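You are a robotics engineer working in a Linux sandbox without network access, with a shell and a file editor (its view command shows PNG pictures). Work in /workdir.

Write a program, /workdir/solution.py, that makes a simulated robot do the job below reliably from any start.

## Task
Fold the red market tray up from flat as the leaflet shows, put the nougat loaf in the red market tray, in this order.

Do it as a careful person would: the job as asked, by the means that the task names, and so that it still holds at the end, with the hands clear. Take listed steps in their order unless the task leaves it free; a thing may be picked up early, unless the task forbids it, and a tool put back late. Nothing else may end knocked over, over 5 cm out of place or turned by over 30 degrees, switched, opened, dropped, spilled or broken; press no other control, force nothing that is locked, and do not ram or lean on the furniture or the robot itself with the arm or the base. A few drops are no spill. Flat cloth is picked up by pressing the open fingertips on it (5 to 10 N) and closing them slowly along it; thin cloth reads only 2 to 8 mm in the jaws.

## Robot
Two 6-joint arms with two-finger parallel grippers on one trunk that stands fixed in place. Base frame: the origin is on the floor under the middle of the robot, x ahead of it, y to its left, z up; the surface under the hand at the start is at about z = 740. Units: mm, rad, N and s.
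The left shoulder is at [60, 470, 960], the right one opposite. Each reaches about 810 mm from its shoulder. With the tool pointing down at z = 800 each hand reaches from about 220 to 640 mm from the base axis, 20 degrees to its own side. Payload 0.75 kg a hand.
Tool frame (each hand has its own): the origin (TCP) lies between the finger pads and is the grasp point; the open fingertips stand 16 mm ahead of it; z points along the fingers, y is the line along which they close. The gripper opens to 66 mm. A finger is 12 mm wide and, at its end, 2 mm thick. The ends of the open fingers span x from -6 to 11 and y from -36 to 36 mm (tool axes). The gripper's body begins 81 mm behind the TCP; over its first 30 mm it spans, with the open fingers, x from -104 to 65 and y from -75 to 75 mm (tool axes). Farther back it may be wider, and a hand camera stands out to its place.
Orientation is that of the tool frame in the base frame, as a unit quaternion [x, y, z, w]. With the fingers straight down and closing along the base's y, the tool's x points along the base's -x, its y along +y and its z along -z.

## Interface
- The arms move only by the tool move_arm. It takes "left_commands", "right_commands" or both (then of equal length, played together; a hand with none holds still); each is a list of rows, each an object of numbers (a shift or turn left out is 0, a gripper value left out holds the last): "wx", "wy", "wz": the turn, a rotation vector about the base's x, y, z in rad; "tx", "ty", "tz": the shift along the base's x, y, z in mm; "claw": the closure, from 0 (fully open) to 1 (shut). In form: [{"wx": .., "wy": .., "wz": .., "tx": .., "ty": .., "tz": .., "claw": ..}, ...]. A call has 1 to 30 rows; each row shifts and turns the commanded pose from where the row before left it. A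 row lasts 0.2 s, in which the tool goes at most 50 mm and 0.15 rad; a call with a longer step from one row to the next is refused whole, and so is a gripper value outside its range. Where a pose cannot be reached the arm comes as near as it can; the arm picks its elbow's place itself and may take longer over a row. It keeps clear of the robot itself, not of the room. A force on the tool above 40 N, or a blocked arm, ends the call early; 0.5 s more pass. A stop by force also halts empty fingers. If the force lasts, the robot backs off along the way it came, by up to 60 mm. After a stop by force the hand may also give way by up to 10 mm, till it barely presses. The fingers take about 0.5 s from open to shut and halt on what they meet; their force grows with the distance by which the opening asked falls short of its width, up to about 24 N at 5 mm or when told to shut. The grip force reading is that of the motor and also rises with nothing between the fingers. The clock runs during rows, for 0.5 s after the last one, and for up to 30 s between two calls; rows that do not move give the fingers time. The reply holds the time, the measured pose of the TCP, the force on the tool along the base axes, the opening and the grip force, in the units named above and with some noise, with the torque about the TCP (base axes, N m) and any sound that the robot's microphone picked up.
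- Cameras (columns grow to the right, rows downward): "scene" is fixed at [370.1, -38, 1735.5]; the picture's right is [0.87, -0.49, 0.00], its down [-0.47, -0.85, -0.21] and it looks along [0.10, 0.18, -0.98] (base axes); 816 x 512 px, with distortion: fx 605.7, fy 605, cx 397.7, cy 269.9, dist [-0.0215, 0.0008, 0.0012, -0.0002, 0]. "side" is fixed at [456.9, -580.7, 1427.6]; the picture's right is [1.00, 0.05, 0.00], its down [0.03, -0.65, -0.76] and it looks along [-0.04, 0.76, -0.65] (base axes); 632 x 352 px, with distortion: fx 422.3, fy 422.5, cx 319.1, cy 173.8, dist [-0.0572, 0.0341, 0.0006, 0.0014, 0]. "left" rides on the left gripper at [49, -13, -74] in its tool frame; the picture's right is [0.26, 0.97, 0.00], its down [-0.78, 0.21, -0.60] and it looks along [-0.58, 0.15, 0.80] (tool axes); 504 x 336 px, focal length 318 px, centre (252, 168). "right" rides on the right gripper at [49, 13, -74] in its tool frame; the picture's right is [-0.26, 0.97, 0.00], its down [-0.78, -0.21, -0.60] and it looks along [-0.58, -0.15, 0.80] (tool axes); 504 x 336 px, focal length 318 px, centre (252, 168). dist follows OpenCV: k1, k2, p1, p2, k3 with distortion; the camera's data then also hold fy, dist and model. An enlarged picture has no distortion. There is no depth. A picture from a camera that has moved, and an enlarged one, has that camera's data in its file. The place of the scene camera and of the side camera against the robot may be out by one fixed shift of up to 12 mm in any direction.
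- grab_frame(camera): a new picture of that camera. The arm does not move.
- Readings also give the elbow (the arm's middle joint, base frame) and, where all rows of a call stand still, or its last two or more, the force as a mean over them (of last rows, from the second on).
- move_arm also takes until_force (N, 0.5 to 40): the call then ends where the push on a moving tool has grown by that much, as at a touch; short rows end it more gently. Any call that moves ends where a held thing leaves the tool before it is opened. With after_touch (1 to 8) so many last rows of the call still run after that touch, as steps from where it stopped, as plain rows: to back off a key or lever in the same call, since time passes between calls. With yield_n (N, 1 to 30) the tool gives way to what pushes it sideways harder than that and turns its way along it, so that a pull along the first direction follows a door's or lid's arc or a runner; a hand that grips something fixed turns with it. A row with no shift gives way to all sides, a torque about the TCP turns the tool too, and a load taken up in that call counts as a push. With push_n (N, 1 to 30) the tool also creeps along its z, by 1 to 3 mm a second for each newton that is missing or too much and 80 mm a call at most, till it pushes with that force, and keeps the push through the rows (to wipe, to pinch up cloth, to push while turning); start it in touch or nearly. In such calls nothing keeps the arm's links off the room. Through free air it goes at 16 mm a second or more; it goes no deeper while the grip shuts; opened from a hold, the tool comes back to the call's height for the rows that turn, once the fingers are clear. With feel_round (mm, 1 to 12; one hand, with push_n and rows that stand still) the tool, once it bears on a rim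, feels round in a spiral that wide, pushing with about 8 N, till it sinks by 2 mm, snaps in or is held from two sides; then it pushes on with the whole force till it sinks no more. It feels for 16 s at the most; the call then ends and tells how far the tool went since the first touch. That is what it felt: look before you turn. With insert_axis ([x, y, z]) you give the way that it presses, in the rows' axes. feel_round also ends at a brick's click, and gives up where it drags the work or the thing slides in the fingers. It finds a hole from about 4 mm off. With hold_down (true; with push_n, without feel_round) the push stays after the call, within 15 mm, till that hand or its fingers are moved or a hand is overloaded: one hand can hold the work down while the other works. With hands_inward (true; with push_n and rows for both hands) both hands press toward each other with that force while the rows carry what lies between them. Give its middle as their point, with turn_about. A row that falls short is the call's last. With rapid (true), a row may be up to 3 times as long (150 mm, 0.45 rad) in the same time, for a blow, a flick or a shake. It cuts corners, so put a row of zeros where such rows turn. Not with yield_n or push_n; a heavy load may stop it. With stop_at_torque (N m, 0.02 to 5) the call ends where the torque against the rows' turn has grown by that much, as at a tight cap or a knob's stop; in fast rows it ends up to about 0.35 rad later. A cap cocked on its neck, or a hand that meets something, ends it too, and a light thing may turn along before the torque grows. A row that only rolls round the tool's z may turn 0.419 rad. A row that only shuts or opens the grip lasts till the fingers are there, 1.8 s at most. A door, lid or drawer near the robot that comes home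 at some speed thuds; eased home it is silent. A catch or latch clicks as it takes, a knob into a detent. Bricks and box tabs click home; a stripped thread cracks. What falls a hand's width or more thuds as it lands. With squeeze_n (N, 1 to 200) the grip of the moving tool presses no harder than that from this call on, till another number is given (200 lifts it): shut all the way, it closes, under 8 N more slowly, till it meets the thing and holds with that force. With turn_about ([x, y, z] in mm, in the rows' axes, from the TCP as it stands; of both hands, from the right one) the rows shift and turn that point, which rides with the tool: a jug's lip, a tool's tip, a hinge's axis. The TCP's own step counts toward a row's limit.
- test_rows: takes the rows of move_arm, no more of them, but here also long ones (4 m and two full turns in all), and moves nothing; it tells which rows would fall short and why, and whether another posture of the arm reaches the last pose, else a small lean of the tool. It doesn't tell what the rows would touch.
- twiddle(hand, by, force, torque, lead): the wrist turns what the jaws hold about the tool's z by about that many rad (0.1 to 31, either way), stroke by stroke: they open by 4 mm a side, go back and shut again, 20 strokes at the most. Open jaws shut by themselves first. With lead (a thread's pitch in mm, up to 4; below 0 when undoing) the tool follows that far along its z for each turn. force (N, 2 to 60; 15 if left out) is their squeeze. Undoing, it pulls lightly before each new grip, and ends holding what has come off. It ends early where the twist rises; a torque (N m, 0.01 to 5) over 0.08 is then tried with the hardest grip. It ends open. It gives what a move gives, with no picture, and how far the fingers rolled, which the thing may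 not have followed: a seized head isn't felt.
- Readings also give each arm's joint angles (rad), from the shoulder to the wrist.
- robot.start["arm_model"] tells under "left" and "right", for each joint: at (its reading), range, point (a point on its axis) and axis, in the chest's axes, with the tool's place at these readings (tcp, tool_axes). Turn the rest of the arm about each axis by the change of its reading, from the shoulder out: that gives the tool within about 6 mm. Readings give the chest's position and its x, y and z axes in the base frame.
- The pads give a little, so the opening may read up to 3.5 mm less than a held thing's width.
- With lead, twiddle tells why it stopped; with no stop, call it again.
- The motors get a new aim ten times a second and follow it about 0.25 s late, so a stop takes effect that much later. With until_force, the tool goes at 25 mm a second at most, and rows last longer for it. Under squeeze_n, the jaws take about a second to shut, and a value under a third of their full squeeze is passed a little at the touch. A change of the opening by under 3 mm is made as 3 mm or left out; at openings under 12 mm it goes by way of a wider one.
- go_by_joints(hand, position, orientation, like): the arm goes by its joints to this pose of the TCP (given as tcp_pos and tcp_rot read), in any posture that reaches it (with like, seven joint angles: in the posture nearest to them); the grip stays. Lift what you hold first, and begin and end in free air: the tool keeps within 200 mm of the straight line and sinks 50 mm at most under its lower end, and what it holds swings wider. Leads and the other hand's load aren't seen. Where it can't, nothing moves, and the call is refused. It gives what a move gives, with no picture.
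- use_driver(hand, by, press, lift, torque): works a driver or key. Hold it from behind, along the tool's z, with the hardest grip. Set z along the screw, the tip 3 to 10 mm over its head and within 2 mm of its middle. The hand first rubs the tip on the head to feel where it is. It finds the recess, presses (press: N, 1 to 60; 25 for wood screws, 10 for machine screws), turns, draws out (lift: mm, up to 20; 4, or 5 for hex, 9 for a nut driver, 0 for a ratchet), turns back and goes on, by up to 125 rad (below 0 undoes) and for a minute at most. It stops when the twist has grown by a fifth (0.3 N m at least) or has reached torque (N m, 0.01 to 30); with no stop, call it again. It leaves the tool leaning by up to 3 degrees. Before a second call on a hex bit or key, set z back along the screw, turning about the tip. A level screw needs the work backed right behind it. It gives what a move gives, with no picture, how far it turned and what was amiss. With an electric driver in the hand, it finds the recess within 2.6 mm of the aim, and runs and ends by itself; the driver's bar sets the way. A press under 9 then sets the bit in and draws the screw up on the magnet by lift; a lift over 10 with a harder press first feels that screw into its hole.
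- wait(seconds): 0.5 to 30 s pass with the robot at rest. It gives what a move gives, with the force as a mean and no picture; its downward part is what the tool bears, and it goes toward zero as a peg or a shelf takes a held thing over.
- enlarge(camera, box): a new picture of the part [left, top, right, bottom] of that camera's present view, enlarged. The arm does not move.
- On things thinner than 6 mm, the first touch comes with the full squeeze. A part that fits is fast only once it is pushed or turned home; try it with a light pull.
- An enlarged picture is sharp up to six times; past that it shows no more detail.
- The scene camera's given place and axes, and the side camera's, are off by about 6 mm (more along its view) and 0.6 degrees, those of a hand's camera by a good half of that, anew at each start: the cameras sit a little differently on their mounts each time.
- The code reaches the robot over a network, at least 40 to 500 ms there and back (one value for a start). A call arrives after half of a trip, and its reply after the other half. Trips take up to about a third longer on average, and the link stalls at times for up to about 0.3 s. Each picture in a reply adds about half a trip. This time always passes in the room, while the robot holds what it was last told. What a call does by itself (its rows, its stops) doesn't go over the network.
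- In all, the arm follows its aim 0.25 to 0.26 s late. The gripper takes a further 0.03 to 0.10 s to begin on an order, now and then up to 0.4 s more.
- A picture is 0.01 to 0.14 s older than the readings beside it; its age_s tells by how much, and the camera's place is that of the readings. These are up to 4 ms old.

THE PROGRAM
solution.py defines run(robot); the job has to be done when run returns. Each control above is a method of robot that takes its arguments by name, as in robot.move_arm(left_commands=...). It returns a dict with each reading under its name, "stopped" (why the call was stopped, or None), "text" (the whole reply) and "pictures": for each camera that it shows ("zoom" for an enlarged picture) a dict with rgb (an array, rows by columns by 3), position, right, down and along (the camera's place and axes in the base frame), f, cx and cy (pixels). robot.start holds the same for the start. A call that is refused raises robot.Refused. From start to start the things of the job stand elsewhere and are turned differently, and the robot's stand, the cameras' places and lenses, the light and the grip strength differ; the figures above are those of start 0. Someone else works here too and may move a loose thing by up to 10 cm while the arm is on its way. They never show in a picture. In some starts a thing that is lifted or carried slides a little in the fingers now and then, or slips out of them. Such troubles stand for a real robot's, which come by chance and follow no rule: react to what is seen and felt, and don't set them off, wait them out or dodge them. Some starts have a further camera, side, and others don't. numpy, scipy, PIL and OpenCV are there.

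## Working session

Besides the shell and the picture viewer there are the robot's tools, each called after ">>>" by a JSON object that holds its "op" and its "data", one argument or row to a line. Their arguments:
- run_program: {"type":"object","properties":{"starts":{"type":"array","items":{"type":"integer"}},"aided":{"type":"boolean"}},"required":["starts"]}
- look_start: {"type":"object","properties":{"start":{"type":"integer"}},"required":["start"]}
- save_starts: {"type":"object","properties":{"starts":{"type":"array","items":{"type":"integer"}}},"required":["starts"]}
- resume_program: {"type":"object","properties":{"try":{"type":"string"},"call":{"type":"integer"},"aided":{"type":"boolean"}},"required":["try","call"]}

Start 0 reads:
time: 0.0
left_tcp_pos: [344.7, 299.5, 1015.1]
left_tcp_rot: [0.002, 1.0, 0.003, -0.005]
left_ft_force: [0.4, 0.4, 0.7]
left_moment: [0.02, 0.04, -0.04]
left_grip_width: 66.0
left_gripper_force: 0.1
left_joint angles: [0.539, -0.07, 0.0, 1.803, 0.0, 1.422, 0.536]
left_elbow: [93.0, 450.0, 1263.0]
right_tcp_pos: [348.6, -49.2, 976.3]
right_tcp_rot: [-0.001, 1.0, -0.008, -0.005]
right_ft_force: [0.2, -1.2, -0.2]
right_moment: [-0.01, 0.03, 0.01]
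right_grip_width: 66.0
right_gripper_force: 0.0
right_joint angles: [0.97, 0.579, 0.0, 0.998, 0.0, 1.581, 0.965]
right_elbow: [181.0, -293.1, 1178.1]
chest position: [0.1, 0.0, 960.0]
chest axes: [[1.0, -0.0004, 0.0], [0.0004, 1.0, 0.0], [0.0, 0.0, 1.0]]
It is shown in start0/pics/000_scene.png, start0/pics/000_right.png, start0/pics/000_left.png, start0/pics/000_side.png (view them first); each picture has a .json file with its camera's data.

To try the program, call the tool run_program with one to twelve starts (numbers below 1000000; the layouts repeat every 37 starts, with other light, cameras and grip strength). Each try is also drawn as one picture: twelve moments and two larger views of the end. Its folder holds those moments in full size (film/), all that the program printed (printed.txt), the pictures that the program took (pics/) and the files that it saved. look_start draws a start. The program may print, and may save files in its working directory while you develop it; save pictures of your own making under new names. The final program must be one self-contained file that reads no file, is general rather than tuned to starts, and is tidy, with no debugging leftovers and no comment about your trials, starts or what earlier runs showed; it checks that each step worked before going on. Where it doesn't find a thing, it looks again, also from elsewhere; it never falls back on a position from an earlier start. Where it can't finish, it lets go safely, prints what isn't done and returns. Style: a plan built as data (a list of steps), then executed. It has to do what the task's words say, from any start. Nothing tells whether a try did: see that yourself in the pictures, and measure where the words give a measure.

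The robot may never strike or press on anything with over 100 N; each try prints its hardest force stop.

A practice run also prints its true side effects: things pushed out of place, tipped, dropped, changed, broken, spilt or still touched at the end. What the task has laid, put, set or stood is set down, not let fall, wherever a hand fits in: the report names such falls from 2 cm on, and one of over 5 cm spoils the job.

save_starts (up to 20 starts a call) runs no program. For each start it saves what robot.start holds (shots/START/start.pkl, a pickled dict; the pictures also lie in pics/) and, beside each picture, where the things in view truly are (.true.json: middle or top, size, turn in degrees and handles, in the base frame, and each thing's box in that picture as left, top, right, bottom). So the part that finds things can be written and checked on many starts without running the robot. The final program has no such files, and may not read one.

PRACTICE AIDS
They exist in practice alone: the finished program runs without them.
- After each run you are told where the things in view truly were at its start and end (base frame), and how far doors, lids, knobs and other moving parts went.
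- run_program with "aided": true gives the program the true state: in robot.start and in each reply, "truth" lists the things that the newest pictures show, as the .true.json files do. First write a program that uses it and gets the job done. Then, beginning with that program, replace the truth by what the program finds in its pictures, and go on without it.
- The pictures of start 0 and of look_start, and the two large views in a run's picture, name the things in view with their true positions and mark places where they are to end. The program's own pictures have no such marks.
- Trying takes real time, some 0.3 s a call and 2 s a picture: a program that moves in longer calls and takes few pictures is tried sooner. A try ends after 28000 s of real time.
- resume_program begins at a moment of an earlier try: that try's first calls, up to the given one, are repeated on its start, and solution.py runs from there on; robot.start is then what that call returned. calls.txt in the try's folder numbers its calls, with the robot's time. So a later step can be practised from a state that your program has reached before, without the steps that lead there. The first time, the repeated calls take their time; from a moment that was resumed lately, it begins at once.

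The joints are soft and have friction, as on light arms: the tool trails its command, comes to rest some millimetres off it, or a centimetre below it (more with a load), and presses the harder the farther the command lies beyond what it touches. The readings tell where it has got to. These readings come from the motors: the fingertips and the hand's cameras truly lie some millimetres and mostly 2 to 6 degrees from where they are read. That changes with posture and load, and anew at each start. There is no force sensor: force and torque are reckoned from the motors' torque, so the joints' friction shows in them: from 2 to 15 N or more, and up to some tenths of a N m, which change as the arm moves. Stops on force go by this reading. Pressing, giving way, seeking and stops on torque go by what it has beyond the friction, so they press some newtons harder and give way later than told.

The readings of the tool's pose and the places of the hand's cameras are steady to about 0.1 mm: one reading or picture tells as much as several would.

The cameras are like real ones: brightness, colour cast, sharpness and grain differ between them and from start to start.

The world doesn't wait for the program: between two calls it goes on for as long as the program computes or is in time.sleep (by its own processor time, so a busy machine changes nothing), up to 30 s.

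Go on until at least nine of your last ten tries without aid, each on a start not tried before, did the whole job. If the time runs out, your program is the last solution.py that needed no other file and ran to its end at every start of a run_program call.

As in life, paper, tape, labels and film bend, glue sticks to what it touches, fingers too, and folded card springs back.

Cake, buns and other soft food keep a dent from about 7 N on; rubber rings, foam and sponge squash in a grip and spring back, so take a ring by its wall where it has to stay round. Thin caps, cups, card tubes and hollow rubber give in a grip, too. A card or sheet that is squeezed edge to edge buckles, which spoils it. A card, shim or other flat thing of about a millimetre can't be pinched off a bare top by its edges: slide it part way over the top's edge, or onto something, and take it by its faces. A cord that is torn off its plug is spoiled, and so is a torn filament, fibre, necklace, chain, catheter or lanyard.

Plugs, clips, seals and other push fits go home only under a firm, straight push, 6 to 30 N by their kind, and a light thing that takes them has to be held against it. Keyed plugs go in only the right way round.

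```bash
cd /workdir; ls -laR . | head -60; cat start0/pics/*.json; nproc; free -g; python3 -V
```

```text
.:
total 16
drwxr-xr-x  4 agent agent 4096 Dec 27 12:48 .
drwxr-xr-x 22 root  root  4096 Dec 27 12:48 ..
drwxr-xr-x  2 agent agent 4096 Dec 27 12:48 pics
drwxr-xr-x  3 agent agent 4096 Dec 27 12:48 start0

./pics:
total 8
drwxr-xr-x 2 agent agent 4096 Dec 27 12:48 .
drwxr-xr-x 4 agent agent 4096 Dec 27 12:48 ..

./start0:
total 12
drwxr-xr-x 3 agent agent 4096 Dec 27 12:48 .
drwxr-xr-x 4 agent agent 4096 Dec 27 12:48 ..
drwxr-xr-x 2 agent agent 4096 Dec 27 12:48 pics

./start0/pics:
total 1444
drwxr-xr-x 2 agent agent   4096 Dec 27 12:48 .
drwxr-xr-x 3 agent agent   4096 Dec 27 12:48 ..
-rw-r--r-- 1 agent agent    193 Jan  1  1970 000_left.json
-rw-r--r-- 1 agent agent 213412 Jan  1  1970 000_left.png
-rw-r--r-- 1 agent agent    197 Jan  1  1970 000_right.json
-rw-r--r-- 1 agent agent 227960 Jan  1  1970 000_right.png
-rw-r--r-- 1 agent agent    275 Jan  1  1970 000_scene.json
-rw-r--r-- 1 agent agent 664264 Jan  1  1970 000_scene.png
-rw-r--r-- 1 agent agent    273 Jan  1  1970 000_side.json
-rw-r--r-- 1 agent agent 337187 Jan  1  1970 000_side.png
{"position": [296.1, 288.8, 1089.2], "right": [-0.2528, 0.9674, 0.01], "down": [0.783, 0.1985, 0.5896], "along": [0.5683, 0.1569, -0.8077], "f": 318.5, "cx": 252.0, "cy": 168.0, "age_s": 0.041}{"position": [300.3, -35.8, 1050.5], "right": [0.2539, 0.9671, -0.0175], "down": [0.7824, -0.1947, 0.5916], "along": [0.5687, -0.1638, -0.806], "f": 318.5, "cx": 252.0, "cy": 168.0, "age_s": 0.028}{"position": [370.1, -38.0, 1735.5], "right": [0.8743, -0.4853, 0.0], "down": [-0.4744, -0.8548, -0.2104], "along": [0.1021, 0.1839, -0.9776], "f": 605.7, "cx": 397.7, "cy": 269.9, "fy": 605.0, "dist": [-0.0215, 0.0008, 0.0012, -0.0002, 0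], "model": "radial", "age_s": 0.101}{"position": [456.9, -580.7, 1427.6], "right": [0.9989, 0.0459, 0.0], "down": [0.0297, -0.6464, -0.7624], "along": [-0.035, 0.7616, -0.6471], "f": 422.3, "cx": 319.1, "cy": 173.8, "fy": 422.5, "dist": [-0.0572, 0.0341, 0.0006, 0.0014, 0], "model": "radial", "age_s": 0.083}2
               total        used        free      shared  buff/cache   available
Mem:               3           0           3           0           0           3
Swap:              0           0           0
Python 3.13.15
```

View /workdir/start0/pics/000_scene.png

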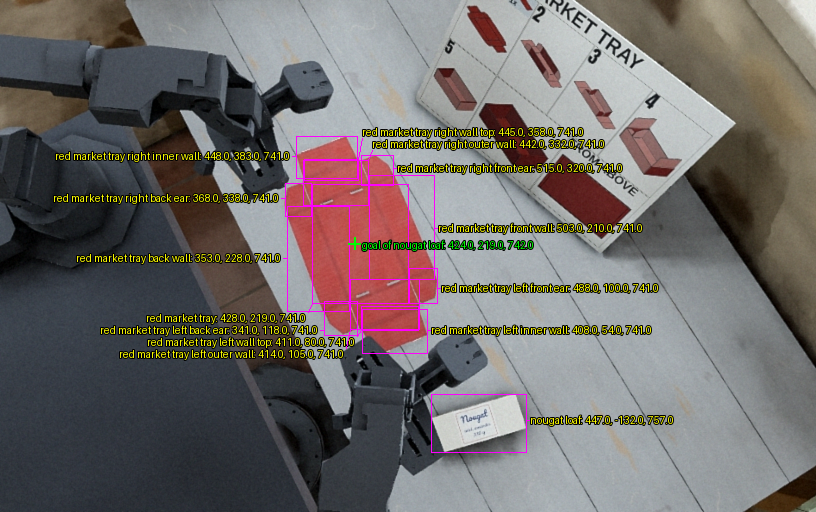

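View /workdir/start0/pics/000_right.png

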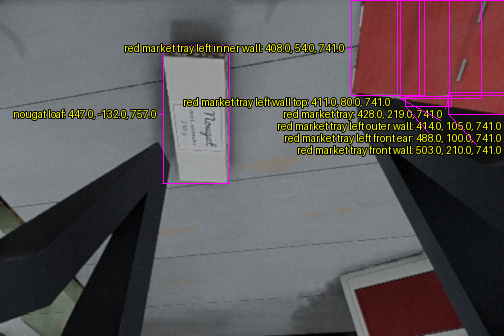

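View /workdir/start0/pics/000_left.png

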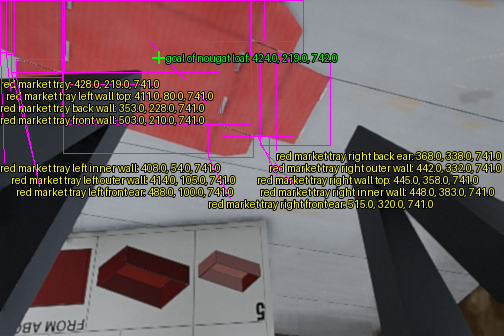

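View /workdir/start0/pics/000_side.png

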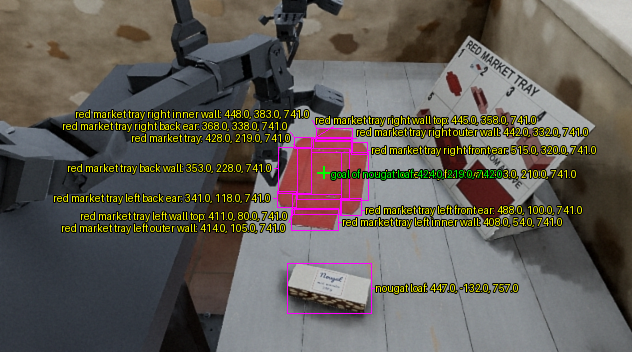

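>>> {"op": "save_starts", "data": {
  "starts": [0,1,2,3,4,5,6,7,8,9,10,11,12,13,14,15,16,17,18,19]
}}

```text
shots/0: start.pkl, pics/000_scene.true.json, pics/000_right.true.json, pics/000_left.true.json, pics/000_side.true.json
shots/1: start.pkl, pics/000_scene.true.json, pics/000_right.true.json, pics/000_left.true.json, pics/000_side.true.json
shots/2: start.pkl, pics/000_scene.true.json, pics/000_right.true.json, pics/000_left.true.json, pics/000_side.true.json
shots/3: start.pkl, pics/000_scene.true.json, pics/000_right.true.json, pics/000_left.true.json, pics/000_side.true.json
shots/4: start.pkl, pics/000_scene.true.json, pics/000_right.true.json, pics/000_left.true.json, pics/000_side.true.json
shots/5: start.pkl, pics/000_scene.true.json, pics/000_right.true.json, pics/000_left.true.json, pics/000_side.true.json
shots/6: start.pkl, pics/000_scene.true.json, pics/000_right.true.json, pics/000_left.true.json, pics/000_side.true.json
shots/7: start.pkl, pics/000_scene.true.json, pics/000_right.true.json, pics/000_left.true.json, pics/000_side.true.json
shots/8: start.pkl, pics/000_scene.true.json, pics/000_right.true.json, pics/000_left.true.json, pics/000_side.true.json
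shots/9: start.pkl, pics/000_scene.true.json, pics/000_right.true.json, pics/000_left.true.json, pics/000_side.true.json
shots/10: start.pkl, pics/000_scene.true.json, pics/000_right.true.json, pics/000_left.true.json, pics/000_side.true.json
shots/11: start.pkl, pics/000_scene.true.json, pics/000_right.true.json, pics/000_left.true.json, pics/000_side.true.json
shots/12: start.pkl, pics/000_scene.true.json, pics/000_right.true.json, pics/000_left.true.json, pics/000_side.true.json
shots/13: start.pkl, pics/000_scene.true.json, pics/000_right.true.json, pics/000_left.true.json, pics/000_side.true.json
shots/14: start.pkl, pics/000_scene.true.json, pics/000_right.true.json, pics/000_left.true.json, pics/000_side.true.json
shots/15: start.pkl, pics/000_scene.true.json, pics/000_right.true.json, pics/000_left.true.json, pics/000_side.true.json
shots/16: start.pkl, pics/000_scene.true.json, pics/000_right.true.json, pics/000_left.true.json, pics/000_side.true.json
shots/17: start.pkl, pics/000_scene.true.json, pics/000_right.true.json, pics/000_left.true.json, pics/000_side.true.json
shots/18: start.pkl, pics/000_scene.true.json, pics/000_right.true.json, pics/000_left.true.json, pics/000_side.true.json
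shots/19: start.pkl, pics/000_scene.true.json, pics/000_right.true.json, pics/000_left.true.json, pics/000_side.true.json
```

```bash
cd /workdir; ls -R shots | head -40; cat shots/0/pics/*scene.true.json; python3 -c "
import pickle
d=pickle.load(open('shots/0/start.pkl','rb'))
for k,v in d.items():
    if k=='pictures':
        for c,p in v.items(): print(c,{a:(b.shape if hasattr(b,'shape') else b) for a,b in p.items()})
    else: print(k,v)
"; pip list 2>/dev/null
```

```text
shots:
0
1
10
11
12
13
14
15
16
17
18
19
2
3
4
5
6
7
8
9

shots/0:
pics
start.pkl

shots/0/pics:
000_left.json
000_left.png
000_left.true.json
000_right.json
000_right.png
000_right.true.json
000_scene.json
000_scene.png
000_scene.true.json
000_side.json
000_side.png
000_side.true.json

{"time_s": 0.0, "things": [{"name": "red market tray", "centre": [428.0, 219.0, 741.0], "size": [181.0, 104.0, 2.0], "yaw": 83.0, "tilt": 0, "foot_top_z": [740.0, 742.0], "box": [312, 184, 408, 303]}, {"name": "nougat loaf", "centre": [447.0, -132.0, 757.0], "size": [144.0, 54.0, 34.0], "yaw": -13.0, "tilt": 0, "foot_top_z": [740.0, 774.0], "box": [431, 394, 526, 452]}, {"name": "red market tray inside", "top": [424.0, 219.0, 742.0], "size": [142.0, 78.0], "yaw": 83.0}, {"name": "red market tray left inner wall", "centre": [408.0, 54.0, 741.0], "handles": [[406.0, 39.0, 741.0]], "moves": "turns", "axis": [-0.99, 0.12, 0.0], "pivot": [411.0, 77.0, 741.0], "now": -0.0, "shut_open": [90.0, 0.0], "box": [362, 309, 427, 353]}, {"name": "red market tray left wall top", "centre": [411.0, 80.0, 741.0], "moves": "turns", "axis": [-0.99, 0.12, 0.0], "pivot": [411.0, 82.0, 741.0], "now": -0.0, "shut_open": [90.0, 0.0], "box": [361, 306, 418, 330]}, {"name": "red market tray right back ear", "centre": [368.0, 338.0, 741.0],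 "handles": [[374.0, 355.0, 741.0]], "moves": "turns", "axis": [0.99, -0.12, 0.0], "pivot": [364.0, 316.0, 741.0], "now": 0.0, "shut_open": [90.0, 0.0], "box": [285, 183, 311, 216]}, {"name": "red market tray back wall", "centre": [353.0, 228.0, 741.0], "moves": "turns", "axis": [0.12, 0.99, 0.0], "pivot": [377.0, 225.0, 741.0], "now": -0.0, "shut_open": [90.0, 0.0], "box": [287, 206, 349, 311]}, {"name": "red market tray left outer wall", "centre": [414.0, 105.0, 741.0], "moves": "turns", "axis": [-0.99, 0.12, 0.0], "pivot": [417.0, 129.0, 741.0], "now": 0.0, "shut_open": [90.0, 0.0], "box": [350, 279, 419, 329]}, {"name": "red market tray left back ear", "centre": [341.0, 118.0, 741.0], "handles": [[343.0, 100.0, 741.0]], "moves": "turns", "axis": [-0.99, 0.12, 0.0], "pivot": [342.0, 140.0, 741.0], "now": 0.0, "shut_open": [90.0, 0.0], "box": [324, 301, 357, 335]}, {"name": "red market tray right outer wall", "centre": [442.0, 332.0, 741.0], "moves": "turns", "axis": [0.99, -0.12, 0.0], "pivot": [439.0, 309.0, 741.0], "now": 0.0, "shut_open": [90.0, 0.0], "box": [303, 160, 368, 205]}, {"name": "red market tray right wall top", "centre": [445.0, 358.0, 741.0], "moves": "turns", "axis": [0.99, -0.12, 0.0], "pivot": [445.0, 356.0, 741.0], "now": -0.0, "shut_open": [90.0, 0.0], "box": [304, 159, 358, 180]}, {"name": "red market tray right inner wall", "centre": [448.0, 383.0, 741.0], "handles": [[450.0, 398.0, 741.0]], "moves": "turns", "axis": [0.99, -0.12, 0.0], "pivot": [446.0, 360.0, 741.0], "now": -0.0, "shut_open": [90.0, 0.0], "box": [296, 136, 357, 178]}, {"name": "red market tray left front ear", "centre": [488.0, 100.0, 741.0], "handles": [[482.0, 83.0, 741.0]], "moves": "turns", "axis": [-0.99, 0.12, 0.0], "pivot": [493.0, 122.0, 741.0], "now": -0.0, "shut_open":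 [90.0, 0.0], "box": [409, 268, 437, 303]}, {"name": "red market tray right front ear", "centre": [515.0, 320.0, 741.0], "handles": [[513.0, 338.0, 741.0]], "moves": "turns", "axis": [0.99, -0.12, 0.0], "pivot": [514.0, 297.0, 741.0], "now": 0.0, "shut_open": [90.0, 0.0], "box": [361, 155, 393, 185]}, {"name": "red market tray front wall", "centre": [503.0, 210.0, 741.0], "moves": "turns", "axis": [-0.12, -0.99, 0.0], "pivot": [480.0, 212.0, 741.0], "now": -0.0, "shut_open": [90.0, 0.0], "box": [369, 175, 434, 279]}]}stopped None
text time: 0.0
left_tcp_pos: [344.7, 299.5, 1015.1]
left_tcp_rot: [0.002, 1.0, 0.003, -0.005]
left_ft_force: [0.4, 0.4, 0.7]
left_moment: [0.02, 0.04, -0.04]
left_grip_width: 66.0
left_gripper_force: 0.1
left_joint angles: [0.539, -0.07, 0.0, 1.803, 0.0, 1.422, 0.536]
left_elbow: [93.0, 450.0, 1263.0]
right_tcp_pos: [348.6, -49.2, 976.3]
right_tcp_rot: [-0.001, 1.0, -0.008, -0.005]
right_ft_force: [0.2, -1.2, -0.2]
right_moment: [-0.01, 0.03, 0.01]
right_grip_width: 66.0
right_gripper_force: 0.0
right_joint angles: [0.97, 0.579, 0.0, 0.998, 0.0, 1.581, 0.965]
right_elbow: [181.0, -293.1, 1178.1]
chest position: [0.1, 0.0, 960.0]
chest axes: [[1.0, -0.0004, 0.0], [0.0004, 1.0, 0.0], [0.0, 0.0, 1.0]]
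time 0.0
left_tcp_pos [344.7, 299.5, 1015.1]
left_tcp_rot [0.002, 1.0, 0.003, -0.005]
left_ft_force [0.4, 0.4, 0.7]
left_moment [0.02, 0.04, -0.04]
left_grip_width 66.0
left_gripper_force 0.1
left_joint angles [0.539, -0.07, 0.0, 1.803, 0.0, 1.422, 0.536]
left_elbow [93.0, 450.0, 1263.0]
right_tcp_pos [348.6, -49.2, 976.3]
right_tcp_rot [-0.001, 1.0, -0.008, -0.005]
right_ft_force [0.2, -1.2, -0.2]
right_moment [-0.01, 0.03, 0.01]
right_grip_width 66.0
right_gripper_force 0.0
right_joint angles [0.97, 0.579, 0.0, 0.998, 0.0, 1.581, 0.965]
right_elbow [181.0, -293.1, 1178.1]
chest position [0.1, 0.0, 960.0]
chest axes [[1.0, -0.0004, 0.0], [0.0004, 1.0, 0.0], [0.0, 0.0, 1.0]]
scene {'position': (3,), 'right': (3,), 'down': (3,), 'along': (3,), 'f': 605.7, 'cx': 397.7, 'cy': 269.9, 'fy': 605.0, 'dist': (5,), 'model': 'radial', 'age_s': 0.101, 'rgb': (512, 816, 3)}
right {'position': (3,), 'right': (3,), 'down': (3,), 'along': (3,), 'f': 318.5, 'cx': 252.0, 'cy': 168.0, 'age_s': 0.028, 'rgb': (336, 504, 3)}
left {'position': (3,), 'right': (3,), 'down': (3,), 'along': (3,), 'f': 318.5, 'cx': 252.0, 'cy': 168.0, 'age_s': 0.041, 'rgb': (336, 504, 3)}
side {'position': (3,), 'right': (3,), 'down': (3,), 'along': (3,), 'f': 422.3, 'cx': 319.1, 'cy': 173.8, 'fy': 422.5, 'dist': (5,), 'model': 'radial', 'age_s': 0.083, 'rgb': (352, 632, 3)}
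arm_model {'left': {'at': [0.53966, -0.07016, 0.0, 1.8031, -0.00035, 1.42244, 0.53651], 'range': [[-3.05433, 3.05433], [-1.81514, 1.22173], [0.0, 0.0], [0.03491, 3.10669], [-3.05433, 3.05433], [-1.8326, 2.19911], [-3.05433, 3.05433]], 'point': [[60.0, 470.0, -48.0], [60.0, 470.0, 0.0], [60.0, 470.0, 0.0], [92.9, 450.3, 303.4], [262.3, 348.9, 271.1], [346.9, 298.2, 255.0], [345.7, 298.9, 150.3]], 'axis': [[0.0, 0.0, -1.0], [0.5138, 0.8579, 0.0], [0.0, 0.0, 0.0], [0.5138, 0.8579, 0.0], [-0.8467, 0.507, 0.1615], [0.5138, 0.8579, 0.0004], [0.0116, -0.0074, 0.9999]], 'slides': [False, False, False, False, False, False, False], 'tcp': [344.7, 299.7, 55.3], 'tool_axes': [[-0.9999, 0.0023, 0.0108], [0.0024, 1.0, 0.0074], [-0.0108, 0.0074, -0.9999]]}, 'right': {'at': [0.96988, 0.57962, 0.0, 0.99885, 0.00052, 1.58162, 0.96604], 'range': [[-3.05433, 3.05433], [-1.81514, 1.22173], [0.0, 0.0], [0.03491, 3.10669], [-3.05433, 3.05433], [-1.8326, 2.19911], [-3.05433, 3.05433]], 'point': [[60.0, -470.0, -48.1], [60.0, -470.0, 0.0], [60.0, -470.0, 0.0], [181.1, -293.4, 218.4], [294.2, -128.4, 216.8], [350.7, -46.0, 216.1], [349.6, -47.5, 111.3]], 'axis': [[0.0, 0.0, 1.0], [-0.8248, 0.5655, 0.0], [0.0, 0.0, 0.0], [-0.8248, 0.5655, 0.0], [0.5655, 0.8247, -0.0077], [-0.8248, 0.5655, 0.0005], [-0.0109, -0.015, -0.9998]], 'slides': [False, False, False, False, False, False, False], 'tcp': [348.6, -48.9, 16.3], 'tool_axes': [[-0.9999, -0.0029, 0.0102], [-0.0031, 0.9999, -0.015], [-0.0101, -0.015, -0.9998]]}}
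```

>>> {"op": "save_starts", "data": {
  "starts": [20,21,22,23,24,25,26,27,28,29,30,31,32,33,34,35,36]
}}

```text
shots/20: start.pkl, pics/000_scene.true.json, pics/000_right.true.json, pics/000_left.true.json, pics/000_side.true.json
shots/21: start.pkl, pics/000_scene.true.json, pics/000_right.true.json, pics/000_left.true.json, pics/000_side.true.json
shots/22: start.pkl, pics/000_scene.true.json, pics/000_right.true.json, pics/000_left.true.json, pics/000_side.true.json
shots/23: start.pkl, pics/000_scene.true.json, pics/000_right.true.json, pics/000_left.true.json, pics/000_side.true.json
shots/24: start.pkl, pics/000_scene.true.json, pics/000_right.true.json, pics/000_left.true.json, pics/000_side.true.json
shots/25: start.pkl, pics/000_scene.true.json, pics/000_right.true.json, pics/000_left.true.json, pics/000_side.true.json
shots/26: start.pkl, pics/000_scene.true.json, pics/000_right.true.json, pics/000_left.true.json, pics/000_side.true.json
shots/27: start.pkl, pics/000_scene.true.json, pics/000_right.true.json, pics/000_left.true.json, pics/000_side.true.json
shots/28: start.pkl, pics/000_scene.true.json, pics/000_right.true.json, pics/000_left.true.json, pics/000_side.true.json
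shots/29: start.pkl, pics/000_scene.true.json, pics/000_right.true.json, pics/000_left.true.json, pics/000_side.true.json
shots/30: start.pkl, pics/000_scene.true.json, pics/000_right.true.json, pics/000_left.true.json, pics/000_side.true.json
shots/31: start.pkl, pics/000_scene.true.json, pics/000_right.true.json, pics/000_left.true.json, pics/000_side.true.json
shots/32: start.pkl, pics/000_scene.true.json, pics/000_right.true.json, pics/000_left.true.json, pics/000_side.true.json
shots/33: start.pkl, pics/000_scene.true.json, pics/000_right.true.json, pics/000_left.true.json, pics/000_side.true.json
shots/34: start.pkl, pics/000_scene.true.json, pics/000_right.true.json, pics/000_left.true.json, pics/000_side.true.json
shots/35: start.pkl, pics/000_scene.true.json, pics/000_right.true.json, pics/000_left.true.json, pics/000_side.true.json
shots/36: start.pkl, pics/000_scene.true.json, pics/000_right.true.json, pics/000_left.true.json, pics/000_side.true.json
```

```bash
cd /workdir; mkdir -p dev; cat > dev/sheet.py <<'E'
import pickle,sys,numpy as np,cv2
from PIL import Image
def sheet(ids,cam,out,cols=3,sc=0.8):
    ims=[]
    for i in ids:
        d=pickle.load(open(f'shots/{i}/start.pkl','rb'))
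        if cam not in d['pictures']: continue
        im=d['pictures'][cam]['rgb'].copy()
        im=cv2.resize(im,(int(816*sc),int(512*sc)),interpolation=cv2.INTER_AREA)
        cv2.putText(im,str(i),(5,25),0,0.9,(255,255,0),2)
        ims.append(im)
    while len(ims)%cols: ims.append(np.zeros_like(ims[0]))
    Image.fromarray(np.vstack([np.hstack(ims[k:k+cols]) for k in range(0,len(ims),cols)])).save(out)
sheet(range(0,12),'scene','dev/s0.png')
sheet(range(12,24),'scene','dev/s1.png')
sheet(range(24,37),'scene','dev/s2.png')
E
python3 dev/sheet.py; python3 - <<'E'
import json,pickle,numpy as np
for i in range(37):
    t=json.load(open(f'/workdir/shots/{i}/pics/000_scene.true.json'))['things']
    d=pickle.load(open(f'/workdir/shots/{i}/start.pkl','rb'))
    T={x['name']:x for x in t}
    a=T.get('red market tray'); b=T.get('nougat loaf')
    print(i,a and (a['centre'],a['size'],a['yaw']),b and (b['centre'],b['size'],b['yaw']),list(d['pictures']),[n for n in T if 'tray' not in n and n!='nougat loaf'],d['chest position'], d['pictures']['scene']['position'])
E
```

```text
0 ([428.0, 219.0, 741.0], [181.0, 104.0, 2.0], 83.0) ([447.0, -132.0, 757.0], [144.0, 54.0, 34.0], -13.0) ['scene', 'right', 'left', 'side'] [] [0.1, 0.0, 960.0] [ 370.1  -38.  1735.5]
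1 ([423.0, 8.0, 741.0], [181.0, 104.0, 2.0], 100.0) ([489.0, -341.0, 757.0], [144.0, 54.0, 34.0], -178.0) ['scene', 'right', 'left', 'side'] ['leaflet'] [0.0, 0.1, 959.8] [ 290.8 -235.5 1670.8]
2 ([466.0, 177.0, 741.0], [181.0, 104.0, 2.0], 82.0) ([441.0, -196.0, 757.0], [144.0, 54.0, 34.0], 140.0) ['scene', 'right', 'left', 'side'] [] [-0.0, 0.0, 960.1] [ 363.  -254.  1712.7]
3 ([466.0, 37.0, 741.0], [181.0, 104.0, 2.0], -51.0) ([435.0, -216.0, 757.0], [144.0, 54.0, 34.0], -169.0) ['scene', 'right', 'left', 'side'] ['leaflet'] [-0.1, -0.2, 959.9] [ 127.9   -7.8 1690.2]
4 ([522.0, 216.0, 741.0], [181.0, 104.0, 2.0], -167.0) ([416.0, -117.0, 757.0], [144.0, 54.0, 34.0], -87.0) ['scene', 'right', 'left', 'side'] [] [0.1, 0.0, 959.8] [ 315.8  -59.7 1714.8]
5 ([321.0, 20.0, 741.0], [181.0, 104.0, 2.0], -123.0) ([466.0, -218.0, 757.0], [144.0, 54.0, 34.0], 158.0) ['scene', 'right', 'left', 'side'] ['leaflet'] [-0.1, 0.0, 960.0] [ -26.1 -260.5 1991.2]
6 ([328.0, 19.0, 741.0], [181.0, 104.0, 2.0], -53.0) ([451.0, -222.0, 757.0], [144.0, 54.0, 34.0], -77.0) ['scene', 'right', 'left', 'side'] ['leaflet'] [0.1, -0.0, 960.0] [ 116.4  -73.2 1638.1]
7 ([392.0, 112.0, 741.0], [181.0, 104.0, 2.0], 84.0) ([441.0, -232.0, 757.0], [144.0, 54.0, 34.0], -27.0) ['scene', 'right', 'left', 'side'] ['leaflet'] [0.0, -0.0, 960.1] [  97.2  158.1 1621. ]
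8 ([533.0, 230.0, 741.0], [181.0, 104.0, 2.0], -124.0) ([417.0, -96.0, 757.0], [144.0, 54.0, 34.0], -137.0) ['scene', 'right', 'left', 'side'] ['hive body', 'hive roof'] [0.1, 0.2, 960.0] [ 469.7   21.7 1927.1]
9 ([430.0, 102.0, 741.0], [181.0, 104.0, 2.0], -115.0) ([545.0, -157.0, 757.0], [144.0, 54.0, 34.0], -141.0) ['scene', 'right', 'left', 'side'] [] [0.1, 0.0, 960.0] [ 1.676e+02 -8.000e-01  1.638e+03]
10 ([281.0, 128.0, 741.0], [181.0, 104.0, 2.0], 98.0) ([425.0, -168.0, 757.0], [144.0, 54.0, 34.0], -6.0) ['scene', 'right', 'left', 'side'] ['leaflet'] [-0.1, 0.1, 960.0] [   5.5  -86.2 2016.4]
11 ([506.0, 218.0, 741.0], [181.0, 104.0, 2.0], -77.0) ([406.0, -44.0, 757.0], [144.0, 54.0, 34.0], -112.0) ['scene', 'right', 'left', 'side'] [] [-0.0, 0.0, 959.9] [ 146.6    7.7 1619. ]
12 ([376.0, 142.0, 741.0], [181.0, 104.0, 2.0], -114.0) ([464.0, -132.0, 757.0], [144.0, 54.0, 34.0], -154.0) ['scene', 'right', 'left', 'side'] ['leaflet'] [-0.0, -0.1, 960.1] [ 277.5 -108.  1680.4]
13 ([453.0, 226.0, 741.0], [181.0, 104.0, 2.0], 94.0) ([417.0, -118.0, 757.0], [144.0, 54.0, 34.0], -123.0) ['scene', 'right', 'left', 'side'] ['leaflet'] [0.0, -0.1, 959.7] [ 290.1   41.7 1725.4]
14 ([383.0, 44.0, 741.0], [181.0, 104.0, 2.0], 89.0) ([412.0, -231.0, 757.0], [144.0, 54.0, 34.0], 118.0) ['scene', 'right', 'left', 'side'] ['leaflet'] [0.1, -0.0, 960.0] [  48.7  -58.5 1993. ]
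15 ([357.0, 121.0, 741.0], [181.0, 104.0, 2.0], -90.0) ([488.0, -121.0, 757.0], [144.0, 54.0, 34.0], -82.0) ['scene', 'right', 'left', 'side'] [] [-0.2, -0.1, 960.1] [ 256.9   28.7 1710.8]
16 ([382.0, 244.0, 741.0], [181.0, 104.0, 2.0], 87.0) ([465.0, -109.0, 757.0], [144.0, 54.0, 34.0], 34.0) ['scene', 'right', 'left', 'side'] ['leaflet'] [-0.1, 0.1, 960.1] [ 211.7   78.4 1663.3]
17 ([474.0, 145.0, 741.0], [181.0, 104.0, 2.0], -74.0) ([440.0, -203.0, 757.0], [144.0, 54.0, 34.0], -6.0) ['scene', 'right', 'left', 'side'] [] [-0.0, 0.1, 960.0] [  90.6  -84.4 2034.4]
18 ([473.0, 57.0, 741.0], [181.0, 104.0, 2.0], -62.0) ([422.0, -140.0, 757.0], [144.0, 54.0, 34.0], -167.0) ['scene', 'right', 'left', 'side'] ['leaflet'] [-0.0, 0.1, 960.0] [ 165.7  -97.  1635.2]
19 ([459.0, 73.0, 741.0], [181.0, 104.0, 2.0], -93.0) ([440.0, -218.0, 757.0], [144.0, 54.0, 34.0], 73.0) ['scene', 'right', 'left', 'side'] ['leaflet'] [-0.1, -0.0, 959.9] [ 764.1  -72.5 2022. ]
20 ([295.0, 176.0, 741.0], [181.0, 104.0, 2.0], -104.0) ([408.0, -107.0, 757.0], [144.0, 54.0, 34.0], -6.0) ['scene', 'right', 'left', 'side'] ['leaflet'] [-0.1, 0.1, 960.0] [  43.4  162.7 1704.9]
21 ([461.0, 35.0, 741.0], [181.0, 104.0, 2.0], -82.0) ([606.0, -270.0, 757.0], [144.0, 54.0, 34.0], -165.0) ['scene', 'right', 'left', 'side'] ['hive body', 'hive roof'] [0.0, -0.0, 960.0] [ 267.4 -272.2 1871.7]
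22 ([465.0, 173.0, 741.0], [181.0, 104.0, 2.0], 98.0) ([566.0, -189.0, 757.0], [144.0, 54.0, 34.0], -109.0) ['scene', 'right', 'left', 'side'] [] [0.1, -0.0, 959.9] [ 208.9  149.7 1630.9]
23 ([411.0, 105.0, 741.0], [181.0, 104.0, 2.0], 61.0) ([424.0, -120.0, 757.0], [144.0, 54.0, 34.0], -1.0) ['scene', 'right', 'left', 'side'] ['leaflet'] [-0.0, -0.0, 960.1] [ 157.3  164.9 1659.1]
24 ([468.0, 9.0, 741.0], [181.0, 104.0, 2.0], -114.0) ([517.0, -221.0, 757.0], [144.0, 54.0, 34.0], 104.0) ['scene', 'right', 'left', 'side'] [] [0.1, -0.1, 960.1] [ 446.6  161.9 1721.5]
25 ([443.0, 285.0, 741.0], [181.0, 104.0, 2.0], 132.0) ([445.0, -241.0, 757.0], [144.0, 54.0, 34.0], 144.0) ['scene', 'right', 'left', 'side'] ['leaflet'] [-0.0, 0.1, 960.0] [ 245.1   69.1 1751.9]
26 ([432.0, 225.0, 741.0], [181.0, 104.0, 2.0], -97.0) ([450.0, -135.0, 757.0], [144.0, 54.0, 34.0], -28.0) ['scene', 'right', 'left', 'side'] [] [0.1, -0.1, 960.1] [ 447.3  -11.9 1740.6]
27 ([411.0, 106.0, 741.0], [181.0, 104.0, 2.0], -105.0) ([494.0, -146.0, 757.0], [144.0, 54.0, 34.0], 50.0) ['scene', 'right', 'left', 'side'] ['leaflet'] [-0.0, -0.1, 959.9] [ -64.9  242.  1996.5]
28 ([445.0, 103.0, 741.0], [181.0, 104.0, 2.0], 170.0) ([440.0, -219.0, 757.0], [144.0, 54.0, 34.0], -110.0) ['scene', 'right', 'left', 'side'] [] [-0.1, 0.1, 960.1] [ 253.   -23.7 1670.9]
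29 ([362.0, 38.0, 741.0], [181.0, 104.0, 2.0], 42.0) ([421.0, -206.0, 757.0], [144.0, 54.0, 34.0], 105.0) ['scene', 'right', 'left', 'side'] ['leaflet'] [-0.1, 0.1, 960.0] [  96.5  -45.4 1718.1]
30 ([476.0, 214.0, 741.0], [181.0, 104.0, 2.0], 108.0) ([420.0, -169.0, 757.0], [144.0, 54.0, 34.0], 17.0) ['scene', 'right', 'left', 'side'] ['leaflet'] [0.0, 0.0, 960.0] [ 193.1   17.5 1709.9]
31 ([303.0, 160.0, 741.0], [181.0, 104.0, 2.0], 92.0) ([395.0, -249.0, 757.0], [144.0, 54.0, 34.0], -75.0) ['scene', 'right', 'left', 'side'] ['leaflet'] [-0.0, 0.2, 960.2] [ 134.7  -29.3 1692.2]
32 ([489.0, 109.0, 741.0], [181.0, 104.0, 2.0], 91.0) ([567.0, -191.0, 757.0], [144.0, 54.0, 34.0], 57.0) ['scene', 'right', 'left', 'side'] [] [-0.0, -0.0, 959.9] [ 304.1 -180.2 1653.6]
33 ([401.0, 69.0, 741.0], [181.0, 104.0, 2.0], 48.0) ([466.0, -238.0, 757.0], [144.0, 54.0, 34.0], -103.0) ['scene', 'right', 'left', 'side'] [] [0.1, 0.0, 960.1] [ 202.2 -151.5 1668.6]
34 ([435.0, 42.0, 741.0], [181.0, 104.0, 2.0], -107.0) ([479.0, -307.0, 757.0], [144.0, 54.0, 34.0], -102.0) ['scene', 'right', 'left', 'side'] ['leaflet'] [-0.0, 0.2, 959.9] [ 604.4 -126.9 1760.6]
35 ([520.0, 212.0, 741.0], [181.0, 104.0, 2.0], -88.0) ([432.0, -51.0, 757.0], [144.0, 54.0, 34.0], 165.0) ['scene', 'right', 'left', 'side'] ['leaflet'] [0.1, -0.1, 960.0] [ 215.2   42.  1697.3]
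36 ([424.0, 136.0, 741.0], [181.0, 104.0, 2.0], -72.0) ([554.0, -160.0, 757.0], [144.0, 54.0, 34.0], 88.0) ['scene', 'right', 'left', 'side'] [] [-0.2, 0.0, 960.1] [ 161.2  -24.8 1664. ]
```

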